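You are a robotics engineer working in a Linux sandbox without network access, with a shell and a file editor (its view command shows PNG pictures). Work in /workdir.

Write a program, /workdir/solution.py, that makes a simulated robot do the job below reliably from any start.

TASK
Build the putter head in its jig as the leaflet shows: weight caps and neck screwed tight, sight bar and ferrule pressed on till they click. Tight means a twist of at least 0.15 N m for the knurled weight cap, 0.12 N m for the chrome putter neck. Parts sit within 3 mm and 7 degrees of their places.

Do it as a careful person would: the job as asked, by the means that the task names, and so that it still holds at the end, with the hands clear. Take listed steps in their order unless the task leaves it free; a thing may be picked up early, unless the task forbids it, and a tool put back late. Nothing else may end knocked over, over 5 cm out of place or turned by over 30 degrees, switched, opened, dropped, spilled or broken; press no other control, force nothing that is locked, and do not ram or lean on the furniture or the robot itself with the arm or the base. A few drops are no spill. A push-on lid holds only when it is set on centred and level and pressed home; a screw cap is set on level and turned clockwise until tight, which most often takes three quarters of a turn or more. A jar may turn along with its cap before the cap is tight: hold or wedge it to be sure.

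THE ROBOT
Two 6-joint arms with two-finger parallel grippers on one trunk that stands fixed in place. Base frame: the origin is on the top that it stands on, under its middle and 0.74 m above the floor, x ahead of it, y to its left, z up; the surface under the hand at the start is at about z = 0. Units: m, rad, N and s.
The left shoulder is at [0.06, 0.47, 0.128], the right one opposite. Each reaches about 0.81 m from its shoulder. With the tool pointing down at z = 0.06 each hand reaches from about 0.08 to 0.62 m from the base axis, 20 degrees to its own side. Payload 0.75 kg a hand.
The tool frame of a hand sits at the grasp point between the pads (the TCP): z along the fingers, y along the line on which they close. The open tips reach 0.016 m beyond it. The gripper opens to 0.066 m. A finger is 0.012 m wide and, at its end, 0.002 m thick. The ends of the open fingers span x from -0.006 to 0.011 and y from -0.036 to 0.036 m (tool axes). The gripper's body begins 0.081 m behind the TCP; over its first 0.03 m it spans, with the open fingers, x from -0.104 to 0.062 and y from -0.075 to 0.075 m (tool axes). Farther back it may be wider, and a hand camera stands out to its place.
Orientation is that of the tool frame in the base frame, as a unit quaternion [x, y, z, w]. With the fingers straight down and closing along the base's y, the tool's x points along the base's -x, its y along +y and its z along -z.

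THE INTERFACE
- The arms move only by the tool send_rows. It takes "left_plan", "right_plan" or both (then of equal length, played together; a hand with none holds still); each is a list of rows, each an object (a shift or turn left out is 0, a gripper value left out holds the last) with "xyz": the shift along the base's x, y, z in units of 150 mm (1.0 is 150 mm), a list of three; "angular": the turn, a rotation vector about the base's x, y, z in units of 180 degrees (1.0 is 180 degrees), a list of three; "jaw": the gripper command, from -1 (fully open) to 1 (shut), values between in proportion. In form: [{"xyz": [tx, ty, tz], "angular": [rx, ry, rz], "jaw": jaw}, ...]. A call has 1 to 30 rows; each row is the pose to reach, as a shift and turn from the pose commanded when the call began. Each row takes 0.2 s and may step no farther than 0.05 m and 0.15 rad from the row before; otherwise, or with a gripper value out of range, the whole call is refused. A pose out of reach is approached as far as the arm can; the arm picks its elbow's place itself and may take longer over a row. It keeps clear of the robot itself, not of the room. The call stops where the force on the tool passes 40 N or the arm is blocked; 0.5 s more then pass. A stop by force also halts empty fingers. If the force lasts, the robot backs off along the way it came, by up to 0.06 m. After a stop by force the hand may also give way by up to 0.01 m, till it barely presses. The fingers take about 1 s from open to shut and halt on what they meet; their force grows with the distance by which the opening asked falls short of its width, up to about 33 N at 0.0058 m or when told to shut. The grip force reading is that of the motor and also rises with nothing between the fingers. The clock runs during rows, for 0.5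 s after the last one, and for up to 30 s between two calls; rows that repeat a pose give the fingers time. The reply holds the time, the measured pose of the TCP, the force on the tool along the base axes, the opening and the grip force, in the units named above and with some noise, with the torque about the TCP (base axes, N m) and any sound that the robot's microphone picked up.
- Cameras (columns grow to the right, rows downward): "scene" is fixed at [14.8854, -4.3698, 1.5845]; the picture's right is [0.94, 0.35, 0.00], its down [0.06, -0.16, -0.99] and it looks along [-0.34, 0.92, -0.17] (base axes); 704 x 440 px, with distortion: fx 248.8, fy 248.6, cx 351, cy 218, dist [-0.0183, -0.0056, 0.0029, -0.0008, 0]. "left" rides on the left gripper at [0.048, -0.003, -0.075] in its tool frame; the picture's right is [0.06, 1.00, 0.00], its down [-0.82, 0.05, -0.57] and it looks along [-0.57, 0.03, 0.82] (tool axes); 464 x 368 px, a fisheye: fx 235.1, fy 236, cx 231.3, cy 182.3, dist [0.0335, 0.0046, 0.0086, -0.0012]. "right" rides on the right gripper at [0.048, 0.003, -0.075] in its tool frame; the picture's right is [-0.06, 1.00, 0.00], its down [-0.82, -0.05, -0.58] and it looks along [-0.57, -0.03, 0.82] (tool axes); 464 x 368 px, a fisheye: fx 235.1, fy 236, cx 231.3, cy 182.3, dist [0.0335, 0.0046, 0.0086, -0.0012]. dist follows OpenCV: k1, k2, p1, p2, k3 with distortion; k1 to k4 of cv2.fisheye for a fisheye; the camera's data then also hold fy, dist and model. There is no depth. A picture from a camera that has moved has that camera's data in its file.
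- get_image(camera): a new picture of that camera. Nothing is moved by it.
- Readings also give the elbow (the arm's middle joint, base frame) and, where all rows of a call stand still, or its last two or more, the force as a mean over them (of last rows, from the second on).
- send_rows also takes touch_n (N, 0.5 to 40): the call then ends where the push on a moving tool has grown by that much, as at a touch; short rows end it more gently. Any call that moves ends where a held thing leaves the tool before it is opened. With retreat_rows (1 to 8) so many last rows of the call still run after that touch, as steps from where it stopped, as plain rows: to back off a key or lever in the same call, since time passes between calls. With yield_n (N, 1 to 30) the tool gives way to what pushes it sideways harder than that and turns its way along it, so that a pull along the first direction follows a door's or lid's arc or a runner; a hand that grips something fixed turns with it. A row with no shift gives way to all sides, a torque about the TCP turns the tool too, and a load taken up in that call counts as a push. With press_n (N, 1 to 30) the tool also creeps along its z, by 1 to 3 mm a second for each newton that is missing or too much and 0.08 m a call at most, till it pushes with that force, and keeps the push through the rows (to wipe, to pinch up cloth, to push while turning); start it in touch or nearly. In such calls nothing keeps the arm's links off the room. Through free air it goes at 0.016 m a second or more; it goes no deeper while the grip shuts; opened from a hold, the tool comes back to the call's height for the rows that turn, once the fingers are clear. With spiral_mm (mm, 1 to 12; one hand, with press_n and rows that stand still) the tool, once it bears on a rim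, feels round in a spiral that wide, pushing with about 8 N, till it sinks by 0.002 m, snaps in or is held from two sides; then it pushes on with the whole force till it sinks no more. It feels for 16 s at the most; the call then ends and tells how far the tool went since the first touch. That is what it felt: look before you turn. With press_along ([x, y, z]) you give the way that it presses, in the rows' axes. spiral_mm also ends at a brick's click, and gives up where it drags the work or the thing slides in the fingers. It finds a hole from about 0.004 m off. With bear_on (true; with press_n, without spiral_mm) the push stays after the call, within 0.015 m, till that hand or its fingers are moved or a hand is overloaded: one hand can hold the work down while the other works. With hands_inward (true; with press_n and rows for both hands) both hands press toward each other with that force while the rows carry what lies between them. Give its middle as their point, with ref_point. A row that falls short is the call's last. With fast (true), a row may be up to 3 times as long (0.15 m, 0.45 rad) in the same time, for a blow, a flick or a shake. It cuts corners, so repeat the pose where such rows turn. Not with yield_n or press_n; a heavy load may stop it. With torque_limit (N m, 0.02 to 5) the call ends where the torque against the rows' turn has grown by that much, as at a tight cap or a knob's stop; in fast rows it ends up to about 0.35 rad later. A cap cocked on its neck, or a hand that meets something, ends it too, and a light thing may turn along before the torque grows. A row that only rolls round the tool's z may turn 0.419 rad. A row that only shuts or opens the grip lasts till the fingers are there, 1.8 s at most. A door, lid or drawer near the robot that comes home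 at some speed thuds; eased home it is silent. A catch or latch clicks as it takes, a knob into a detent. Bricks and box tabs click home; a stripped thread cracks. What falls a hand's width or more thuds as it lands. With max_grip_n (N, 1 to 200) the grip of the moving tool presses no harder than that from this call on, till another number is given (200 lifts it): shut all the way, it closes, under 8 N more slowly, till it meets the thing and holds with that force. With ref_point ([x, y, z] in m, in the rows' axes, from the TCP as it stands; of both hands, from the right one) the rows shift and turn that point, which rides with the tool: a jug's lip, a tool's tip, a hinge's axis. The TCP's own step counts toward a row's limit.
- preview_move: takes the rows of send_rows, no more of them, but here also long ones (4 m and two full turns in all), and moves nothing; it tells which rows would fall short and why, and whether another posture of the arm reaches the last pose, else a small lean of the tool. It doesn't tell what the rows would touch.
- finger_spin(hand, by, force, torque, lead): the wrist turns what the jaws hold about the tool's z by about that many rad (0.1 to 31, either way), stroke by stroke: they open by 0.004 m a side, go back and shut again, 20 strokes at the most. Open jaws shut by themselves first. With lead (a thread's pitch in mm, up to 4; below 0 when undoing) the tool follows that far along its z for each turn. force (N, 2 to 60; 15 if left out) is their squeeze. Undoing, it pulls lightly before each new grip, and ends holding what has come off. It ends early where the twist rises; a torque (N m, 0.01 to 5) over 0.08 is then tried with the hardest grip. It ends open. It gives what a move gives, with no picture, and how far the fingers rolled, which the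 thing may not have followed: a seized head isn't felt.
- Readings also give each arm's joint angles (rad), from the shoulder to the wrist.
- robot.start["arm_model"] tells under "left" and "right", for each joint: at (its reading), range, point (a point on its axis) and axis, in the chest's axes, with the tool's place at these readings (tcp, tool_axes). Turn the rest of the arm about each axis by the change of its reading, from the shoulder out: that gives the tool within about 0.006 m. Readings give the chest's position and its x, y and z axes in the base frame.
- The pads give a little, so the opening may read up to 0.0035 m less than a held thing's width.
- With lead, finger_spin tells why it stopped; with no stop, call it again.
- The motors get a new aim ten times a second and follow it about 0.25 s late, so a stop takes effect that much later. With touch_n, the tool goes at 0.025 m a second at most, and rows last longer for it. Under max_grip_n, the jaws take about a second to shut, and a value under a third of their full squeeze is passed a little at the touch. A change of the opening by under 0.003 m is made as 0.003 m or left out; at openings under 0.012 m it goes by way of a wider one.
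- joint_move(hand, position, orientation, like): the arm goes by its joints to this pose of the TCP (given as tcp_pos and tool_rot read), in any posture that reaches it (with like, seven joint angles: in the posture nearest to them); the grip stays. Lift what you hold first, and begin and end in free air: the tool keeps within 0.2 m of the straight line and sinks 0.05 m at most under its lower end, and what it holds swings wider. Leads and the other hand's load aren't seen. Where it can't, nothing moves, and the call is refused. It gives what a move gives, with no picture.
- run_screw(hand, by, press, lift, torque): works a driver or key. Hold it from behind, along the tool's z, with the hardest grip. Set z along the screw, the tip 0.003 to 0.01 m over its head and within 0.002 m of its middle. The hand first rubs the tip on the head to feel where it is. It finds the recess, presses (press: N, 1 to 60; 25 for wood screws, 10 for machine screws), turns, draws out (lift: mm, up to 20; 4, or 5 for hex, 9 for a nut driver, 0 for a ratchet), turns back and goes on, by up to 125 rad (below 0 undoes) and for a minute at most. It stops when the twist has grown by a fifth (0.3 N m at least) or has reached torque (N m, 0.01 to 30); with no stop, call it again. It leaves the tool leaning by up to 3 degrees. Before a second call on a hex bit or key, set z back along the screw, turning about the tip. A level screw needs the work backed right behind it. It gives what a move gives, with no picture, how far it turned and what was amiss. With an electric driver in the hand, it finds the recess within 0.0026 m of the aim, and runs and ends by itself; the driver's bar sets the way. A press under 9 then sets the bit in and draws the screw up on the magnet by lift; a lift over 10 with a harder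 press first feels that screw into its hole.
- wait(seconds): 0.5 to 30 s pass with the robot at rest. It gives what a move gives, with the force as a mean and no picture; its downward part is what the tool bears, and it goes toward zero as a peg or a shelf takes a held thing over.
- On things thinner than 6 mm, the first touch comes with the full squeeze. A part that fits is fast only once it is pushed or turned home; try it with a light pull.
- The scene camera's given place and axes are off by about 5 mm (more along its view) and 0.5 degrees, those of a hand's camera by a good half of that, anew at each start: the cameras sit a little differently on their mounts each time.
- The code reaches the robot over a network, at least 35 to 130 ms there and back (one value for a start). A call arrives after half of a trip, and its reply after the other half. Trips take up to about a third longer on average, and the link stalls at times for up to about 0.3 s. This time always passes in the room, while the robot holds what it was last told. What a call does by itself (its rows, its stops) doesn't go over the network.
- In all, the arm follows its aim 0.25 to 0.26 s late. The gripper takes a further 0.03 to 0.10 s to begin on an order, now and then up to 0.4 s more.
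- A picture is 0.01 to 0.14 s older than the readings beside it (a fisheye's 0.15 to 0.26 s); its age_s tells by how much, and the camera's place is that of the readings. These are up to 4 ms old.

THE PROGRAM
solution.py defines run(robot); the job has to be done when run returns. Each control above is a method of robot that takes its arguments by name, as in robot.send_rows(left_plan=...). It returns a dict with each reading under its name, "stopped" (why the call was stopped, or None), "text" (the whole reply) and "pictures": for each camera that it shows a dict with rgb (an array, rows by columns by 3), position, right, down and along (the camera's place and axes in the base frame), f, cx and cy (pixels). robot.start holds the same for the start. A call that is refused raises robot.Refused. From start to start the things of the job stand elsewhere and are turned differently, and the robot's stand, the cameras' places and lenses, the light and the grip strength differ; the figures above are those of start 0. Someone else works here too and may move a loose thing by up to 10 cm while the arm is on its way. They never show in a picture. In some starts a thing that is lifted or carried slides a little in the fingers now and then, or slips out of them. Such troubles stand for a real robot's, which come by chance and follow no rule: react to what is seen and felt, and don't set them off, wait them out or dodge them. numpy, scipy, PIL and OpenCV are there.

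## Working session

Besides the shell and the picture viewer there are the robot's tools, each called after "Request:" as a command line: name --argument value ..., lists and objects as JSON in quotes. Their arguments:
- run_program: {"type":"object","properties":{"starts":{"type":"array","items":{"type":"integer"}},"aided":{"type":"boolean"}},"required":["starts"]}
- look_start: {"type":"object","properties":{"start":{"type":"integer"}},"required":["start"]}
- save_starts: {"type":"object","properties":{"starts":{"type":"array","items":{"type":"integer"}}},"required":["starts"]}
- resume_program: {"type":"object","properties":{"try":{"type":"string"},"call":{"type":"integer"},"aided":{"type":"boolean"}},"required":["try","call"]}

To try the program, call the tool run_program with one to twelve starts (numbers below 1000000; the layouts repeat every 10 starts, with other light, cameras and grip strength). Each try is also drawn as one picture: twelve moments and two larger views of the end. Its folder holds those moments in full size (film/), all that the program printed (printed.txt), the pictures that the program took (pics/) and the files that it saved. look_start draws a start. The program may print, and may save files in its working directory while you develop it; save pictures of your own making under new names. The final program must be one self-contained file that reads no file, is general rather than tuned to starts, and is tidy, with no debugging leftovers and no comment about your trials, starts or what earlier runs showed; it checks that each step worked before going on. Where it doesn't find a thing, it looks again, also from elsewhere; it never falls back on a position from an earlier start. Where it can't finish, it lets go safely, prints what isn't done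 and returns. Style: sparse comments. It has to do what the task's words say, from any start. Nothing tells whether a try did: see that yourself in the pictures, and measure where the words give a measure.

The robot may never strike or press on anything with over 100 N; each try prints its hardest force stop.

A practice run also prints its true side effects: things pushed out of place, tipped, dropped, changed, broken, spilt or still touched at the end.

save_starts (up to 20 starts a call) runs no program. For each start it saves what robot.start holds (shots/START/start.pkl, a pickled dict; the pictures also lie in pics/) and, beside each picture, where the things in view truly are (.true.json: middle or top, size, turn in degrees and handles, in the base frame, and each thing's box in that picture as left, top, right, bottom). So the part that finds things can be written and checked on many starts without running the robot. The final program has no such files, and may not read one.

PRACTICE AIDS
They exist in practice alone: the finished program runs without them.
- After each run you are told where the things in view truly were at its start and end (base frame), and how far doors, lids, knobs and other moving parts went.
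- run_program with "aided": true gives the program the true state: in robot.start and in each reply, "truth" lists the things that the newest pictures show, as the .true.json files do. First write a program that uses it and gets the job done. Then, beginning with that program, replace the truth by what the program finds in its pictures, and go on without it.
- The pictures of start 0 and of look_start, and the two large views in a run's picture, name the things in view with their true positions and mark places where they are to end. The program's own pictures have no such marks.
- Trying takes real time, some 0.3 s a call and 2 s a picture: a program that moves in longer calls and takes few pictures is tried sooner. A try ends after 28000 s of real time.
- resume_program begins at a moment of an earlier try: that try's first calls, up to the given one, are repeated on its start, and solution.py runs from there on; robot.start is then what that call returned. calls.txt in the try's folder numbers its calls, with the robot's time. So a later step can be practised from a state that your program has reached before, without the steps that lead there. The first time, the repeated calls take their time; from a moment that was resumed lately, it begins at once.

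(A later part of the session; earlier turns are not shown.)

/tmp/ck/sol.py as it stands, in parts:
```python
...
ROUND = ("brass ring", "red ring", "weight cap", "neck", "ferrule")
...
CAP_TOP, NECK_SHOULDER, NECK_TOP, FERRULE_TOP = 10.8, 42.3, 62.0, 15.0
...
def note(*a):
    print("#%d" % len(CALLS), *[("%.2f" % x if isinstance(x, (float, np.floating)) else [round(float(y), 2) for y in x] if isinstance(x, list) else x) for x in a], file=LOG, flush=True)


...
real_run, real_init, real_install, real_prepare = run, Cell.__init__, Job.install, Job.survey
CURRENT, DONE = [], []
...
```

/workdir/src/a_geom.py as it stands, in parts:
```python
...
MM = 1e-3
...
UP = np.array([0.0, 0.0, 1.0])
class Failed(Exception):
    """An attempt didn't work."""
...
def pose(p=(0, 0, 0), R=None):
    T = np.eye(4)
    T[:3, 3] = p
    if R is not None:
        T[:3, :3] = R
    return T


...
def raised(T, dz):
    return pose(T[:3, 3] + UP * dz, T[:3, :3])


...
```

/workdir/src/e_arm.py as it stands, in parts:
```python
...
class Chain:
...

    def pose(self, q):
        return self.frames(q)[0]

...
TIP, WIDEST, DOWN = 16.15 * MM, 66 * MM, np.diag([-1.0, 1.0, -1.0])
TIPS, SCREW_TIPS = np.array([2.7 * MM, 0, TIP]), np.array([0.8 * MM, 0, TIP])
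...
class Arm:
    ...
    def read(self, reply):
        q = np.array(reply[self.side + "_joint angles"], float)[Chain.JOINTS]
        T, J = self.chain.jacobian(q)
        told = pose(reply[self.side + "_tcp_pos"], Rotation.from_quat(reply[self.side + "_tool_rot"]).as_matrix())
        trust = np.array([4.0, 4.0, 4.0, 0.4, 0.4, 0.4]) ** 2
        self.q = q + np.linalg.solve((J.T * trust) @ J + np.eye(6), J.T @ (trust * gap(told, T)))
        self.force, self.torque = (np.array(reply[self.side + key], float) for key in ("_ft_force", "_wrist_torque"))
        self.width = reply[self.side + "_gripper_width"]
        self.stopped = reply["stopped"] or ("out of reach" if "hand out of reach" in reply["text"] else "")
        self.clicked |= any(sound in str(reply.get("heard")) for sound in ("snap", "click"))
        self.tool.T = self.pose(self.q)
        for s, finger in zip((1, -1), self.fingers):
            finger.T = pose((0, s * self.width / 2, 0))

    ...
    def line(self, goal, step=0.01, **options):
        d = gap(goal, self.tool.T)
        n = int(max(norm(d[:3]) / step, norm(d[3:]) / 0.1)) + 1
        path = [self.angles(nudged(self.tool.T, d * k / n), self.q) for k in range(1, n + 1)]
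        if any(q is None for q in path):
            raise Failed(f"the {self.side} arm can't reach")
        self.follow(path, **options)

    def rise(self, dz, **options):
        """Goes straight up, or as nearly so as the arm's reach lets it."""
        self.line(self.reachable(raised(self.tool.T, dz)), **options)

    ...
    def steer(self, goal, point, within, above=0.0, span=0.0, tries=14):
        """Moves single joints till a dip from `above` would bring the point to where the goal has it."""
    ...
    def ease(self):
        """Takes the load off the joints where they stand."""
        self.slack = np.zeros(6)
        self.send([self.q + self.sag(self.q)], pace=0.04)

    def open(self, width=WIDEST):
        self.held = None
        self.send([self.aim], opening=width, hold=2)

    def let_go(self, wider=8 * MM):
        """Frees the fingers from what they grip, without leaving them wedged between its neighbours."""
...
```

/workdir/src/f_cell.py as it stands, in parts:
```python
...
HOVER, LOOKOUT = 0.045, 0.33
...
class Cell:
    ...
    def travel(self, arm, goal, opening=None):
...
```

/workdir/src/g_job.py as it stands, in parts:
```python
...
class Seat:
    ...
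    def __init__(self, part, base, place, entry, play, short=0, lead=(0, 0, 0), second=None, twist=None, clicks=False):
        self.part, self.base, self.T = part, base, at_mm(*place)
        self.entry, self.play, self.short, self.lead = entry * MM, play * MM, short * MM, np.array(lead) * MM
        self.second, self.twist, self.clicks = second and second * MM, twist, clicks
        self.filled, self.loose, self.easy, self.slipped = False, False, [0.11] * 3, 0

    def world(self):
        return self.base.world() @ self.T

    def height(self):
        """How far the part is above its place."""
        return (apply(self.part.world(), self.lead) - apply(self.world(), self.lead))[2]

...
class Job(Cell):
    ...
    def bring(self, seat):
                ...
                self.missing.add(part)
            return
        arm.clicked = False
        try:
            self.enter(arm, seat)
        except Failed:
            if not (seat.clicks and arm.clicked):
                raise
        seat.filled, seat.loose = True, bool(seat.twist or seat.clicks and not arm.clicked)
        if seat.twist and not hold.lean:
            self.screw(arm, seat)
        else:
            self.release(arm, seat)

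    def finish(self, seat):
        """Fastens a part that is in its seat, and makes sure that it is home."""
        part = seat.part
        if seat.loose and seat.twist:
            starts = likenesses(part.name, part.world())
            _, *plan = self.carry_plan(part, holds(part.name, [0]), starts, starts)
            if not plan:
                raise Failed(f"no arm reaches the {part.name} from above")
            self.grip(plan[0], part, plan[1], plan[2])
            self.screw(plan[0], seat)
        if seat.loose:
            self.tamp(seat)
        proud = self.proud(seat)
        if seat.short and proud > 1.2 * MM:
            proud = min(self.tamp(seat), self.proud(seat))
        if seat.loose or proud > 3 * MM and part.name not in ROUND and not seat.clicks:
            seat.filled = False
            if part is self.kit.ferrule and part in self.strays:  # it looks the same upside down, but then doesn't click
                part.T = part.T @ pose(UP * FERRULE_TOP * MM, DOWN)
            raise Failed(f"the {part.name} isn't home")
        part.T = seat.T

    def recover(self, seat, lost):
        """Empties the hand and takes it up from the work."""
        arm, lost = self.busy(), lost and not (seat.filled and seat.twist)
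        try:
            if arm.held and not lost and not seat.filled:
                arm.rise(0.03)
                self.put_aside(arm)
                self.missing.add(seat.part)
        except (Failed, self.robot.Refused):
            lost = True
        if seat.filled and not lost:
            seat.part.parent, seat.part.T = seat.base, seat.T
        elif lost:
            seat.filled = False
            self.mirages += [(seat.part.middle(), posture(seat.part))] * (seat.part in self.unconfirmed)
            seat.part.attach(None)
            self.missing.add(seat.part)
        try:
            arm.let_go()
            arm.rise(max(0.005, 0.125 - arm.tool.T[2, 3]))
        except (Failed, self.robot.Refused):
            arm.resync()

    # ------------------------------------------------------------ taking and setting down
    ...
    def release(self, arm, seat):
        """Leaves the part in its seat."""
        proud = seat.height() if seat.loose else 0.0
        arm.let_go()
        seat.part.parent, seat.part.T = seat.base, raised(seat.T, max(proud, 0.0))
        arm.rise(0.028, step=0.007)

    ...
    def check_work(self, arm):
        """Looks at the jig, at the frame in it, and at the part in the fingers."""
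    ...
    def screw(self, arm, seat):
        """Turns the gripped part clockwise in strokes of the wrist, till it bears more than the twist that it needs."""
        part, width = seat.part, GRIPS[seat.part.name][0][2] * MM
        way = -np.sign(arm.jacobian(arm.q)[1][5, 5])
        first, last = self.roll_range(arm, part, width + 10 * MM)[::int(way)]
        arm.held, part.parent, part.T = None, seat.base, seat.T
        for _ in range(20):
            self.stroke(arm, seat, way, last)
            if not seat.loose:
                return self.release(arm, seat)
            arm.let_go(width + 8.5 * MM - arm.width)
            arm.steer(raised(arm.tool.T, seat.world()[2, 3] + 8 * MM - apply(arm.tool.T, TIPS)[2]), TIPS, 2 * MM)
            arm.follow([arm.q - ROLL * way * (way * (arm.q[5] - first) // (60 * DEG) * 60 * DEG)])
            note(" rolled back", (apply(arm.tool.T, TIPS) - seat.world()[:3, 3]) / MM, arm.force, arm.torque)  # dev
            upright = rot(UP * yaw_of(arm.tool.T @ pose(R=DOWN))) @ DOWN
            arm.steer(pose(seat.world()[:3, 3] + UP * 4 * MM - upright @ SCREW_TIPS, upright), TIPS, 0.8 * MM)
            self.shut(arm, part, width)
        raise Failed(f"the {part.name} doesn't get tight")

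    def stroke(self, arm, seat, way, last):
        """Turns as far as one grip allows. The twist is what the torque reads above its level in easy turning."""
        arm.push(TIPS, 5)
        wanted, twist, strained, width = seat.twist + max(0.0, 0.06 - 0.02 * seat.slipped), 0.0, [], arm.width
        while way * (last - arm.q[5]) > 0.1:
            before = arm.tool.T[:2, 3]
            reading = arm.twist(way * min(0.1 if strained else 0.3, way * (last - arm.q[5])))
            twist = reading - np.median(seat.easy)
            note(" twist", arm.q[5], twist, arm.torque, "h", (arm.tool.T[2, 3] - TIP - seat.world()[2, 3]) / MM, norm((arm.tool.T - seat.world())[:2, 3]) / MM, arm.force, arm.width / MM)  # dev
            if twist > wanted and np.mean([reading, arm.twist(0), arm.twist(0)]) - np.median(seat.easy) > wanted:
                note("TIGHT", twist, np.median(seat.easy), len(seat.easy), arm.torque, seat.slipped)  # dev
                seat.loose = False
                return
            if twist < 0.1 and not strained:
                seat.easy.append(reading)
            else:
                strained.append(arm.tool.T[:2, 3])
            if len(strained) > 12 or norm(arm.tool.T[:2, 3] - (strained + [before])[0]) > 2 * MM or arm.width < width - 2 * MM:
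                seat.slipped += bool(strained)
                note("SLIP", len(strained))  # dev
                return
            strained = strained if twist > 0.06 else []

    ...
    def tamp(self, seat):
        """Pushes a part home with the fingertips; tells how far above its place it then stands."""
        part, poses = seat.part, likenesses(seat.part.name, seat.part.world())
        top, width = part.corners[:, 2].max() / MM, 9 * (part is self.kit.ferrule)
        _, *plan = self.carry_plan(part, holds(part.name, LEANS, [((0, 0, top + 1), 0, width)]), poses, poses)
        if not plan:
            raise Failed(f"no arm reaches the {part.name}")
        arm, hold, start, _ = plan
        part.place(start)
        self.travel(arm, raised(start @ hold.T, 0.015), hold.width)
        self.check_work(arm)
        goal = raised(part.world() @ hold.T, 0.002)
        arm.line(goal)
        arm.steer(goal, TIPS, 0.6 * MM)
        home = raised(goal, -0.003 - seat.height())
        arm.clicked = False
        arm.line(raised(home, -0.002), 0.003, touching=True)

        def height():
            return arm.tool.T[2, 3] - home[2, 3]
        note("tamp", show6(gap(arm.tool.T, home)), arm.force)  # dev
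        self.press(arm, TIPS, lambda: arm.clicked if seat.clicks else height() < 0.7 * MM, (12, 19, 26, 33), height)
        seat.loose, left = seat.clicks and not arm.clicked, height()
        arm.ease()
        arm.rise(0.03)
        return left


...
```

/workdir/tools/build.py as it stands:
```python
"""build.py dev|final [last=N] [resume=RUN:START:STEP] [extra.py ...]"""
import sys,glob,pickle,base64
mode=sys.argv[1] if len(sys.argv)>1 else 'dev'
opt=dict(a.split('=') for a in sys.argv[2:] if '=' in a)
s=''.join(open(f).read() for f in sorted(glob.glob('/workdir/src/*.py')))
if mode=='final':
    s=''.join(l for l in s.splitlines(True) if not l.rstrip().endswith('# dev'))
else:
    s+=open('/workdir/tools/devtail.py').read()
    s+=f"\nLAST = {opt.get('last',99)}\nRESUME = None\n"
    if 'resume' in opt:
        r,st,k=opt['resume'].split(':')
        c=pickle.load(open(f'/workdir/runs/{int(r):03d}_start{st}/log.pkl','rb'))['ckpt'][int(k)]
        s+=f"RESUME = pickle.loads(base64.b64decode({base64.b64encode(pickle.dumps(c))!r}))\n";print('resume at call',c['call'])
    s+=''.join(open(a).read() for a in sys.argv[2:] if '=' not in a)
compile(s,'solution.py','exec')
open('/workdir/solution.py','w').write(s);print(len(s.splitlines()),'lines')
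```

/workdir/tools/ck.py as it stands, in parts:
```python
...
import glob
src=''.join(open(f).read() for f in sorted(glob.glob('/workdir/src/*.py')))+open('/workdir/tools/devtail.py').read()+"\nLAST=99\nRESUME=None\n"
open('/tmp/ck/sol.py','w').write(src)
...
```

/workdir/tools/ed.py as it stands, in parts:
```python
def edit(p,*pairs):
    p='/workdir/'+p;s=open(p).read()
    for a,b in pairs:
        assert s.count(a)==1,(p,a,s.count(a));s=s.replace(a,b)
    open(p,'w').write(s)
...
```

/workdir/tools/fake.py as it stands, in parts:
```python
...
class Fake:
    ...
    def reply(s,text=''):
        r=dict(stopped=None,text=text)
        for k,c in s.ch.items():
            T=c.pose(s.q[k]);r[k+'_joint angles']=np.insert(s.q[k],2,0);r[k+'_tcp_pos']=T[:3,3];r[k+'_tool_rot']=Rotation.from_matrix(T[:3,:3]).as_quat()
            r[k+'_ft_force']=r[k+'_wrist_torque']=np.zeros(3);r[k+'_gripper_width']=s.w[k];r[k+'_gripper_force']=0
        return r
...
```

```bash
cd /workdir && cat > /tmp/e1.py <<'E'
import sys; sys.path.insert(0,'/workdir/tools')
from ed import edit
edit('/workdir/src/g_job.py',
("self.filled, self.loose, self.easy, self.slipped = False, False, [0.11] * 3, 0",
 "self.filled, self.loose, self.easy, self.slipped, self.firm = False, False, [0.11] * 3, 0, 0"),
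("""        seat.filled, seat.loose = True, bool(seat.twist or seat.clicks and not arm.clicked)
        if seat.twist and not hold.lean:
            self.screw(arm, seat)
        else:
            self.release(arm, seat)
""","""        seat.filled, seat.loose = True, bool(seat.twist or seat.clicks and not arm.clicked)
        if seat.twist and not hold.lean:
            self.screw(arm, seat)
        else:
            self.release(arm, seat)
"""),
("""        if seat.loose or proud > 3 * MM and part.name not in ROUND and not seat.clicks:
            seat.filled = False
            if part is self.kit.ferrule and part in self.strays:  # it looks the same upside down, but then doesn't click
                part.T = part.T @ pose(UP * FERRULE_TOP * MM, DOWN)
            raise Failed(f"the {part.name} isn't home")
""","""        if seat.loose or proud > 3 * MM and part.name not in ROUND and not seat.clicks:
            ferrule = part is self.kit.ferrule
            seat.filled = ferrule and part not in self.strays and proud < 3 * MM
            if ferrule and part in self.strays:  # it looks the same upside down, but then doesn't click
                part.T = part.T @ pose(UP * FERRULE_TOP * MM, DOWN)
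            raise Failed(f"the {part.name} isn't home")
"""),
("""        arm.let_go()
        seat.part.parent, seat.part.T = seat.base, raised(seat.T, max(proud, 0.0))
        arm.rise(0.028, step=0.007)
""","""        arm.let_go()
        seat.part.parent, seat.part.T = seat.base, raised(seat.T, max(proud, 0.0))
        seat.loose = seat.loose and not (seat.clicks and arm.clicked)
        arm.rise(0.028, step=0.007)
"""),
('''strokes of the wrist, till it bears more than the twist that it needs."""''',
 '''strokes of the wrist, till it has borne its twist in two grips."""'''),
("""        arm.held, part.parent, part.T = None, seat.base, seat.T
        for _ in range(20):
            self.stroke(arm, seat, way, last)
            if not seat.loose:
                return self.release(arm, seat)
""","""        arm.held, part.parent, part.T, seat.firm = None, seat.base, seat.T, 0
        for _ in range(24):
            self.stroke(arm, seat, way, last)
            if seat.firm == 2:
                seat.loose = False
                return self.release(arm, seat)
"""),
("""            arm.steer(pose(seat.world()[:3, 3] + UP * 4 * MM - upright @ SCREW_TIPS, upright), TIPS, 0.8 * MM)
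""","""            goal = pose(seat.world()[:3, 3] + UP * 4 * MM - upright @ SCREW_TIPS, upright)
            if not arm.steer(goal, TIPS, 0.8 * MM):
                arm.rise(0.005)
                arm.steer(goal, TIPS, 0.8 * MM)
"""),
("""        wanted, twist, strained, width = seat.twist + max(0.0, 0.06 - 0.02 * seat.slipped), 0.0, [], arm.width
""","""        wanted, begun, strained, width = seat.twist + max(0.0, 0.06 - 0.02 * seat.slipped), arm.q[5], [], arm.width
"""),
("""                seat.loose = False
                return
            if twist < 0.1 and not strained:
                seat.easy.append(reading)
""","""                seat.firm += 1
                return
            if twist < 0.1 and not strained:
                seat.easy.append(reading)
                seat.firm *= abs(arm.q[5] - begun) < 0.75
"""),
("""        self.travel(arm, raised(start @ hold.T, 0.015), hold.width)
        self.check_work(arm)
""","""        self.travel(arm, raised(start @ hold.T, HOVER))
        arm.open(hold.width)
        arm.line(raised(start @ hold.T, 0.015))
        self.check_work(arm)
"""),
("""        seat.loose, left = seat.clicks and not arm.clicked, height()
        arm.ease()
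        arm.rise(0.03)
""","""        left = height()
        arm.ease()
        seat.loose = seat.clicks and not arm.clicked
        arm.rise(0.03)
"""))
E
python3 /tmp/e1.py; cat tools/ed.py; sed -n '/STEP 11/,/STEP 12/p' runs/024_start250/notes.txt | grep -B5 TIGHT | cut -c1-150;  sed -n '/STEP 11/,/STEP 12/p' runs/024_start231/notes.txt | grep -B5 TIGHT | cut -c1-150
```

```text
def edit(p,*pairs):
    p='/workdir/'+p;s=open(p).read()
    for a,b in pairs:
        assert s.count(a)==1,(p,a,s.count(a));s=s.replace(a,b)
    open(p,'w').write(s)
def between(p,a,b,new):
    """replaces from the start of a up to (not including) b"""
    p='/workdir/'+p;s=open(p).read();assert s.count(a)==1,(a,s.count(a));i=s.index(a);j=s.index(b,i) if b else len(s)
    open(p,'w').write(s[:i]+new+s[j:])
#887  twist -2.26 0.01 [0.17 0.1  0.12] h 3.71 1.45 [0.2 0.3 2.8] 14.80
#888  twist -1.96 -0.02 [ 0.25 -0.01  0.09] h 3.70 1.54 [-5.4 -5.   0.1] 14.80
#889  twist -1.66 -0.02 [ 0.27 -0.02  0.09] h 3.72 1.39 [-1.2 -2.5  1.4] 14.80
#890  twist -1.36 -0.01 [ 0.29 -0.1   0.1 ] h 3.66 1.58 [-5.1 -6.9  0.5] 14.80
#891  twist -1.07 0.26 [-0.02  0.12  0.37] h 3.48 1.05 [-1.4 -3.3  3. ] 15.20
#893 TIGHT 0.26 0.11 89 [0.1  0.   0.24] 0
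#769  twist -2.23 -0.03 [-0.06 -0.11  0.09] h 3.09 1.17 [0.8 1.1 4.7] 15.00
#770  twist -1.92 -0.01 [-0.07 -0.06  0.11] h 3.12 1.10 [1.6 0.9 3.8] 15.00
#771  twist -1.62 0.03 [-0.05 -0.07  0.15] h 3.29 0.94 [0.6 1.6 5.1] 15.00
#772  twist -1.33 0.03 [-0.05 -0.04  0.15] h 3.31 0.94 [2.8 3.6 3.8] 15.00
#773  twist -1.03 0.36 [0.05 0.07 0.48] h 2.95 0.97 [1.9 3.  4. ] 15.20
#775 TIGHT 0.36 0.12 89 [-0.05  0.12  0.25] 0Traceback (most recent call last):
  File "/tmp/e1.py", line 3, in <module>
    edit('/workdir/src/g_job.py',
    ~~~~^^^^^^^^^^^^^^^^^^^^^^^^^
    ("self.filled, self.loose, self.easy, self.slipped = False, False, [0.11] * 3, 0",
    ^^^^^^^^^^^^^^^^^^^^^^^^^^^^^^^^^^^^^^^^^^^^^^^^^^^^^^^^^^^^^^^^^^^^^^^^^^^^^^^^^^
    ...<78 lines>...
            arm.rise(0.03)
            ^^^^^^^^^^^^^^
    """))
    ^^^^^
  File "/workdir/tools/ed.py", line 2, in edit
    p='/workdir/'+p;s=open(p).read()
                      ~~~~^^^
FileNotFoundError: [Errno 2] No such file or directory: '/workdir//workdir/src/g_job.py'
```

```bash
cd /workdir && sed -i "s#'/workdir/src/g_job.py'#'src/g_job.py'#" /tmp/e1.py && python3 /tmp/e1.py && python3 - <<'E'
import sys; sys.path.insert(0,'/workdir/tools')
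from ed import edit
edit('src/e_arm.py',
("""        self.clicked |= any(sound in str(reply.get("heard")) for sound in ("snap", "click"))
        self.tool.T""","""        self.listen(reply)
        self.tool.T"""),
("""    def pose(self, q):
        return self.shift @""","""    def listen(self, reply):
        self.clicked |= any(sound in str(reply.get("heard")) for sound in ("snap", "click"))

    def pose(self, q):
        return self.shift @"""))
E
cat > tools/x_cont.py <<'E'


def install(job, seat):
    if seat.part is job.kit.neck:
        CURRENT[:] = [seat.part]
        seat.T = seat.part.T
        seat.filled = seat.loose = True
        note("=== again")
        real_install(job, seat)
    elif seat.part is job.kit.ferrule:
        CURRENT[:] = [seat.part]
        real_install(job, seat)


Job.install = install
E
python3 tools/build.py dev resume=24:260:12 tools/x_cont.py; git -C /workdir status 2>/dev/null | head -3; git diff 2>/dev/null | head -0
```

```text
resume at call 800
2267 lines
```

```bash
cd /workdir && python3 - <<'E'
import sys; sys.path.insert(0,'/workdir/tools')
from ed import edit
edit('src/e_arm.py',
("""        self.listen(reply)
        self.tool.T""","""        self.clicked |= any(sound in str(reply.get("heard")) for sound in ("snap", "click"))
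        self.tool.T"""),
("""    def listen(self, reply):
        self.clicked |= any(sound in str(reply.get("heard")) for sound in ("snap", "click"))

    def pose(self, q):
        return self.shift @""","""    def pose(self, q):
        return self.shift @"""))
E
python3 tools/build.py dev resume=24:260:12 tools/x_cont.py
```

```text
resume at call 800
2264 lines
```

Request:
resume_program --try "024_start260" --call 800

```text
start 260: the program ran to its end; ended at 1464 s after 107 calls; force stops 0; side effects: none; picture: runs/025_start260/film.png
truly, at the start (base frame, m): black putter frame middle [0.368, -0.303, 0.018], turned 102.0 degrees; orange face insert middle [0.379, -0.513, 0.02], turned 65.0 degrees; blue damper block middle [0.355, 0.103, 0.015], turned 65.0 degrees; brass weight ring middle [0.448, 0.02, 0.012], turned 65.0 degrees; red weight ring middle [0.5, 0.128, 0.012], turned 65.0 degrees; brass weight ring middle [0.474, 0.074, 0.012], turned 65.0 degrees; red weight ring middle [0.526, 0.182, 0.012], turned 65.0 degrees; white crown plate middle [0.301, -0.478, 0.02], turned 65.0 degrees; knurled weight cap middle [0.394, 0.045, 0.014], turned 65.0 degrees; knurled weight cap middle [0.42, 0.1, 0.014], turned 65.0 degrees; red sight bar middle [0.4, 0.198, 0.013], turned 155.0 degrees; chrome putter neck middle [0.446, 0.154, 0.039], turned 65.0 degrees; black ferrule middle [0.471, 0.208, 0.016], turned 65.0 degrees; leaflet middle [0.166, -0.152, 0.133], turned 92.0 degrees; wooden peg board middle [0.435, 0.126, 0.008], turned 65.0 degrees
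truly, at the end (base frame, m): black putter frame middle [0.365, -0.12, 0.032], turned 90.0 degrees; orange face insert middle [0.41, -0.119, 0.029], turned 90.0 degrees; brass weight ring middle [0.332, -0.159, 0.022], turned 53.0 degrees; red weight ring middle [0.333, -0.159, 0.03], turned 90.0 degrees; brass weight ring middle [0.332, -0.081, 0.022], turned -23.0 degrees; red weight ring middle [0.332, -0.081, 0.03], turned 54.0 degrees; white crown plate middle [0.364, -0.119, 0.038], turned 90.0 degrees; knurled weight cap middle [0.333, -0.081, 0.04], turned 24.0 degrees; knurled weight cap middle [0.333, -0.159, 0.04], turned 28.0 degrees; red sight bar middle [0.354, -0.119, 0.045], turned 90.0 degrees; chrome putter neck middle [0.399, -0.075, 0.071], turned 17.0 degrees; black ferrule middle [0.399, -0.075, 0.09], turned 31.0 degrees; wooden plate rest middle [0.31, -0.482, 0.008], turned 66.0 degrees
calls 107 pics 10 cpu 4
```

```bash
cd /workdir && grep -v orient runs/025_start260/notes.txt | cut -c1-170 | head -80
```

```text
#0 === again
#0 route right 0 4.00 -8.21 6 4
#3 locate neck 0.59 [0.11 -0.03 0.00 | 0.00 0.00 0.40]
#5 locate neck 0.61 [0.00 0.20 0.00 | 0.00 -0.00 -0.09]
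#8  steer 1 0 [-0.05  0.42 -0.  ] 0.57 [ 0.26  0.04 -0.55]
#9 shut 15.20 [-5.  -5.   0.6]
#10 locate neck 0.58 [0.30 -0.15 0.00 | 0.00 0.00 -0.55]
#10  in hand vs plan [-1.21 -0.16 1.22 | -0.26 0.12 0.63]
#10 roll range [-2.72, 2.68] -0.17
#12  twist 0.13 -0.01 [0.19 0.15 0.1 ] h 4.40 0.17 [-4.  -4.6  0.9] 15.20
#13  twist 0.42 -0.01 [0.27 0.04 0.1 ] h 4.15 0.34 [-4.8 -6.8  0.5] 15.20
#14  twist 0.73 0.02 [0.27 0.05 0.13] h 4.13 0.54 [-2.3 -5.4  0.4] 15.20
#15  twist 1.03 0.03 [0.29 0.04 0.14] h 4.17 0.64 [-4.3 -5.8  0.2] 15.20
#16  twist 1.33 0.00 [0.1  0.11 0.11] h 3.90 1.22 [-0.9 -1.8  2.6] 15.20
#17  twist 1.63 0.02 [0.13 0.04 0.13] h 3.88 1.32 [-1.7 -2.7  2.7] 15.20
#18  twist 1.93 0.02 [ 0.19 -0.05  0.13] h 3.83 1.56 [-2.2 -3.7  3.5] 15.20
#19  twist 2.23 0.00 [ 0.29 -0.11  0.11] h 3.94 1.72 [-7.2 -8.   1.2] 15.20
#20  twist 2.53 0.01 [ 0.17 -0.09  0.12] h 3.90 1.87 [-4.6 -5.5  3.6] 15.20
#21  twist 2.68 -0.02 [ 0.12 -0.07  0.09] h 3.76 2.11 [-6.5 -8.6  0.8] 15.20
#25  steer 2 2 [0.19 0.39 0.  ] -1.00 [ 0.07 -0.04  0.01]
#27  rolled back [ 1.74 -1.31  7.48] [-2.9 -3.  -1.1] [ 0.04 -0.05 -0.1 ]
#31  steer 4 4 [ 0.64 -1.31 -0.  ] 0.94 [ 0.22 -0.25 -0.1 ]
#32 shut 14.80 [5.8 5.8 0.3]
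#34  twist -2.26 -0.01 [ 0.26 -0.04  0.1 ] h 5.08 0.33 [-1.8 -1.9  3.4] 14.80
#35  twist -1.96 0.01 [0.27 0.01 0.12] h 5.11 0.75 [-3.7 -5.3  2.6] 14.80
#36  twist -1.66 -0.03 [ 0.33 -0.19  0.08] h 4.99 0.70 [-7.9 -9.6  0.1] 14.80
#37  twist -1.36 -0.05 [ 0.32 -0.14  0.06] h 5.00 0.99 [-3.5 -6.9  3.4] 14.80
#38  twist -1.06 0.01 [0.01 0.01 0.12] h 4.88 1.24 [-1.  -2.1  5.9] 15.20
#39  twist -0.76 -0.03 [ 0.01 -0.1   0.08] h 4.80 1.61 [-1.3 -2.6  3.7] 14.80
#40  twist -0.46 0.02 [-0.02 -0.01  0.13] h 4.71 1.86 [-0.9 -1.7  5. ] 14.80
#41  twist -0.16 0.02 [ 0.16 -0.21  0.13] h 4.44 1.96 [-7.9 -9.4  1.7] 14.80
#42  twist 0.14 -0.01 [-0.06  0.25  0.1 ] h 4.24 2.12 [0.5 0.5 5.9] 14.80
#43  twist 0.44 -0.03 [0.01 0.25 0.08] h 4.11 1.97 [1.1 1.1 5.8] 14.80
#44  twist 0.74 0.05 [0.11 0.31 0.16] h 4.26 1.78 [-1.2 -1.9  5.3] 14.80
#45  twist 1.02 0.28 [0.11 0.   0.39] h 4.21 1.59 [-1.1 -4.1  4.4] 15.20
#47 TIGHT 0.28 0.11 24 [ 0.13 -0.05  0.25] 0
#50  steer 1 1 [0.01 0.26 0.  ] -0.26 [ 0.14 -0.12  0.02]
#52  rolled back [ 0.51 -2.61  7.13] [1.3 0.  0.1] [ 0.11  0.   -0.09]
#57  steer 5 4 [ 0.03  0.94 -0.  ] -1.14 [ 0.45 -0.24 -0.17]
#58 shut 15.20 [ 6.3  5.8 -0.2]
#60  twist -1.83 0.39 [0.04 0.06 0.5 ] h 3.34 1.45 [5.1 2.6 4.4] 16.00
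#62 TIGHT 0.39 0.11 24 [ 0.04 -0.08  0.34] 0
#67  frame 0.60 (0.4 5.4 14.0 y-0.3 t0.0)
#67 PROUD neck 0.61 [-0.09 0.33 -0.84 | 0.05 0.03 -0.00]
#67 plan ferrule (0, 0) left lean 28 w 14.00 True (468.9 213.3 30.9 y-24.8 t28.0) (401.8 -68.8 105.2 y-59.8 t28.0)
#67 route right 0 4.00 -6.93 5 1
#70 route left 0 15.00 35.00 1 1
#72 locate ferrule 0.71 [0.04 -0.17 -0.00 | -0.00 -0.00 -0.18]
#74 locate ferrule 0.67 [0.03 0.01 -0.00 | -0.00 -0.00 0.06]
#80  steer 4 0 [0.19 0.14 0.  ] -0.33 [-0.2   0.25  0.6 ]
#81 shut 12.50 [-2.1  2.8 -0.9]
#81  in hand vs plan [-0.56 0.00 -0.09 | 0.00 -0.02 0.00]
#83 route left 0.01 2.35 19.28 1 1
#85  frame 0.70 (0.4 5.2 14.0 y-0.5 t0.0)
#85 hold ferrule 0.42 [-0.02 -0.02 -0.04 | -0.00 0.00 0.00] 12.50
#85  slid? 0.58 [-1.40 0.11 1.99 | 0.00 0.03 -0.00]
#87  frame 0.68 (0.3 5.1 14.0 y-0.6 t0.0)
#87 hold ferrule 0.54 [0.01 0.03 0.02 | -0.00 0.01 0.00] 12.50
#89  frame 0.67 (0.3 5.0 14.0 y-0.6 t0.0)
#89 hold ferrule 0.52 [0.06 -0.04 0.10 | -0.00 -0.00 0.00] 12.50
#94  steer 5 4 [-0.12 -0.23 -0.  ] 0.41 [-0.49 -0.28 -0.05]
#95 PROBE ferrule [0.00 0.00 0.00 | 0.00 0.00 0.00] -> [0.09 -0.11 -0.94 | 0.38 0.32 0.06] [-4.2  5.8  2.4]
#96  WIGGLE (1, 3) [-0.67 -1.00 -4.95 | 0.50 0.68 -0.05] [-5.2  8.2 -1.4]
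#97 descended ferrule 0.02 [  8.3 -12.2   0.3]
#98  push 14 0.02 [ 0.  -1.  10.6] 12.50
#99  push 20 -0.25 [ 1.9 -4.  18.7] 12.50
#100 REPLY send_rows None | heard: snap
#100  push 26 -2.47 [  8.7 -10.9  25.2] 12.50
#105  frame 0.68 (0.3 5.1 14.0 y-0.3 t0.0)
#105 PROUD ferrule 0.62 [-0.46 0.67 -0.07 | -0.03 -0.02 -0.00]
#105 route left 0 4.00 19.81 1 1
```

```bash
cd /workdir && python3 tools/build.py dev
```

```text
2248 lines
```

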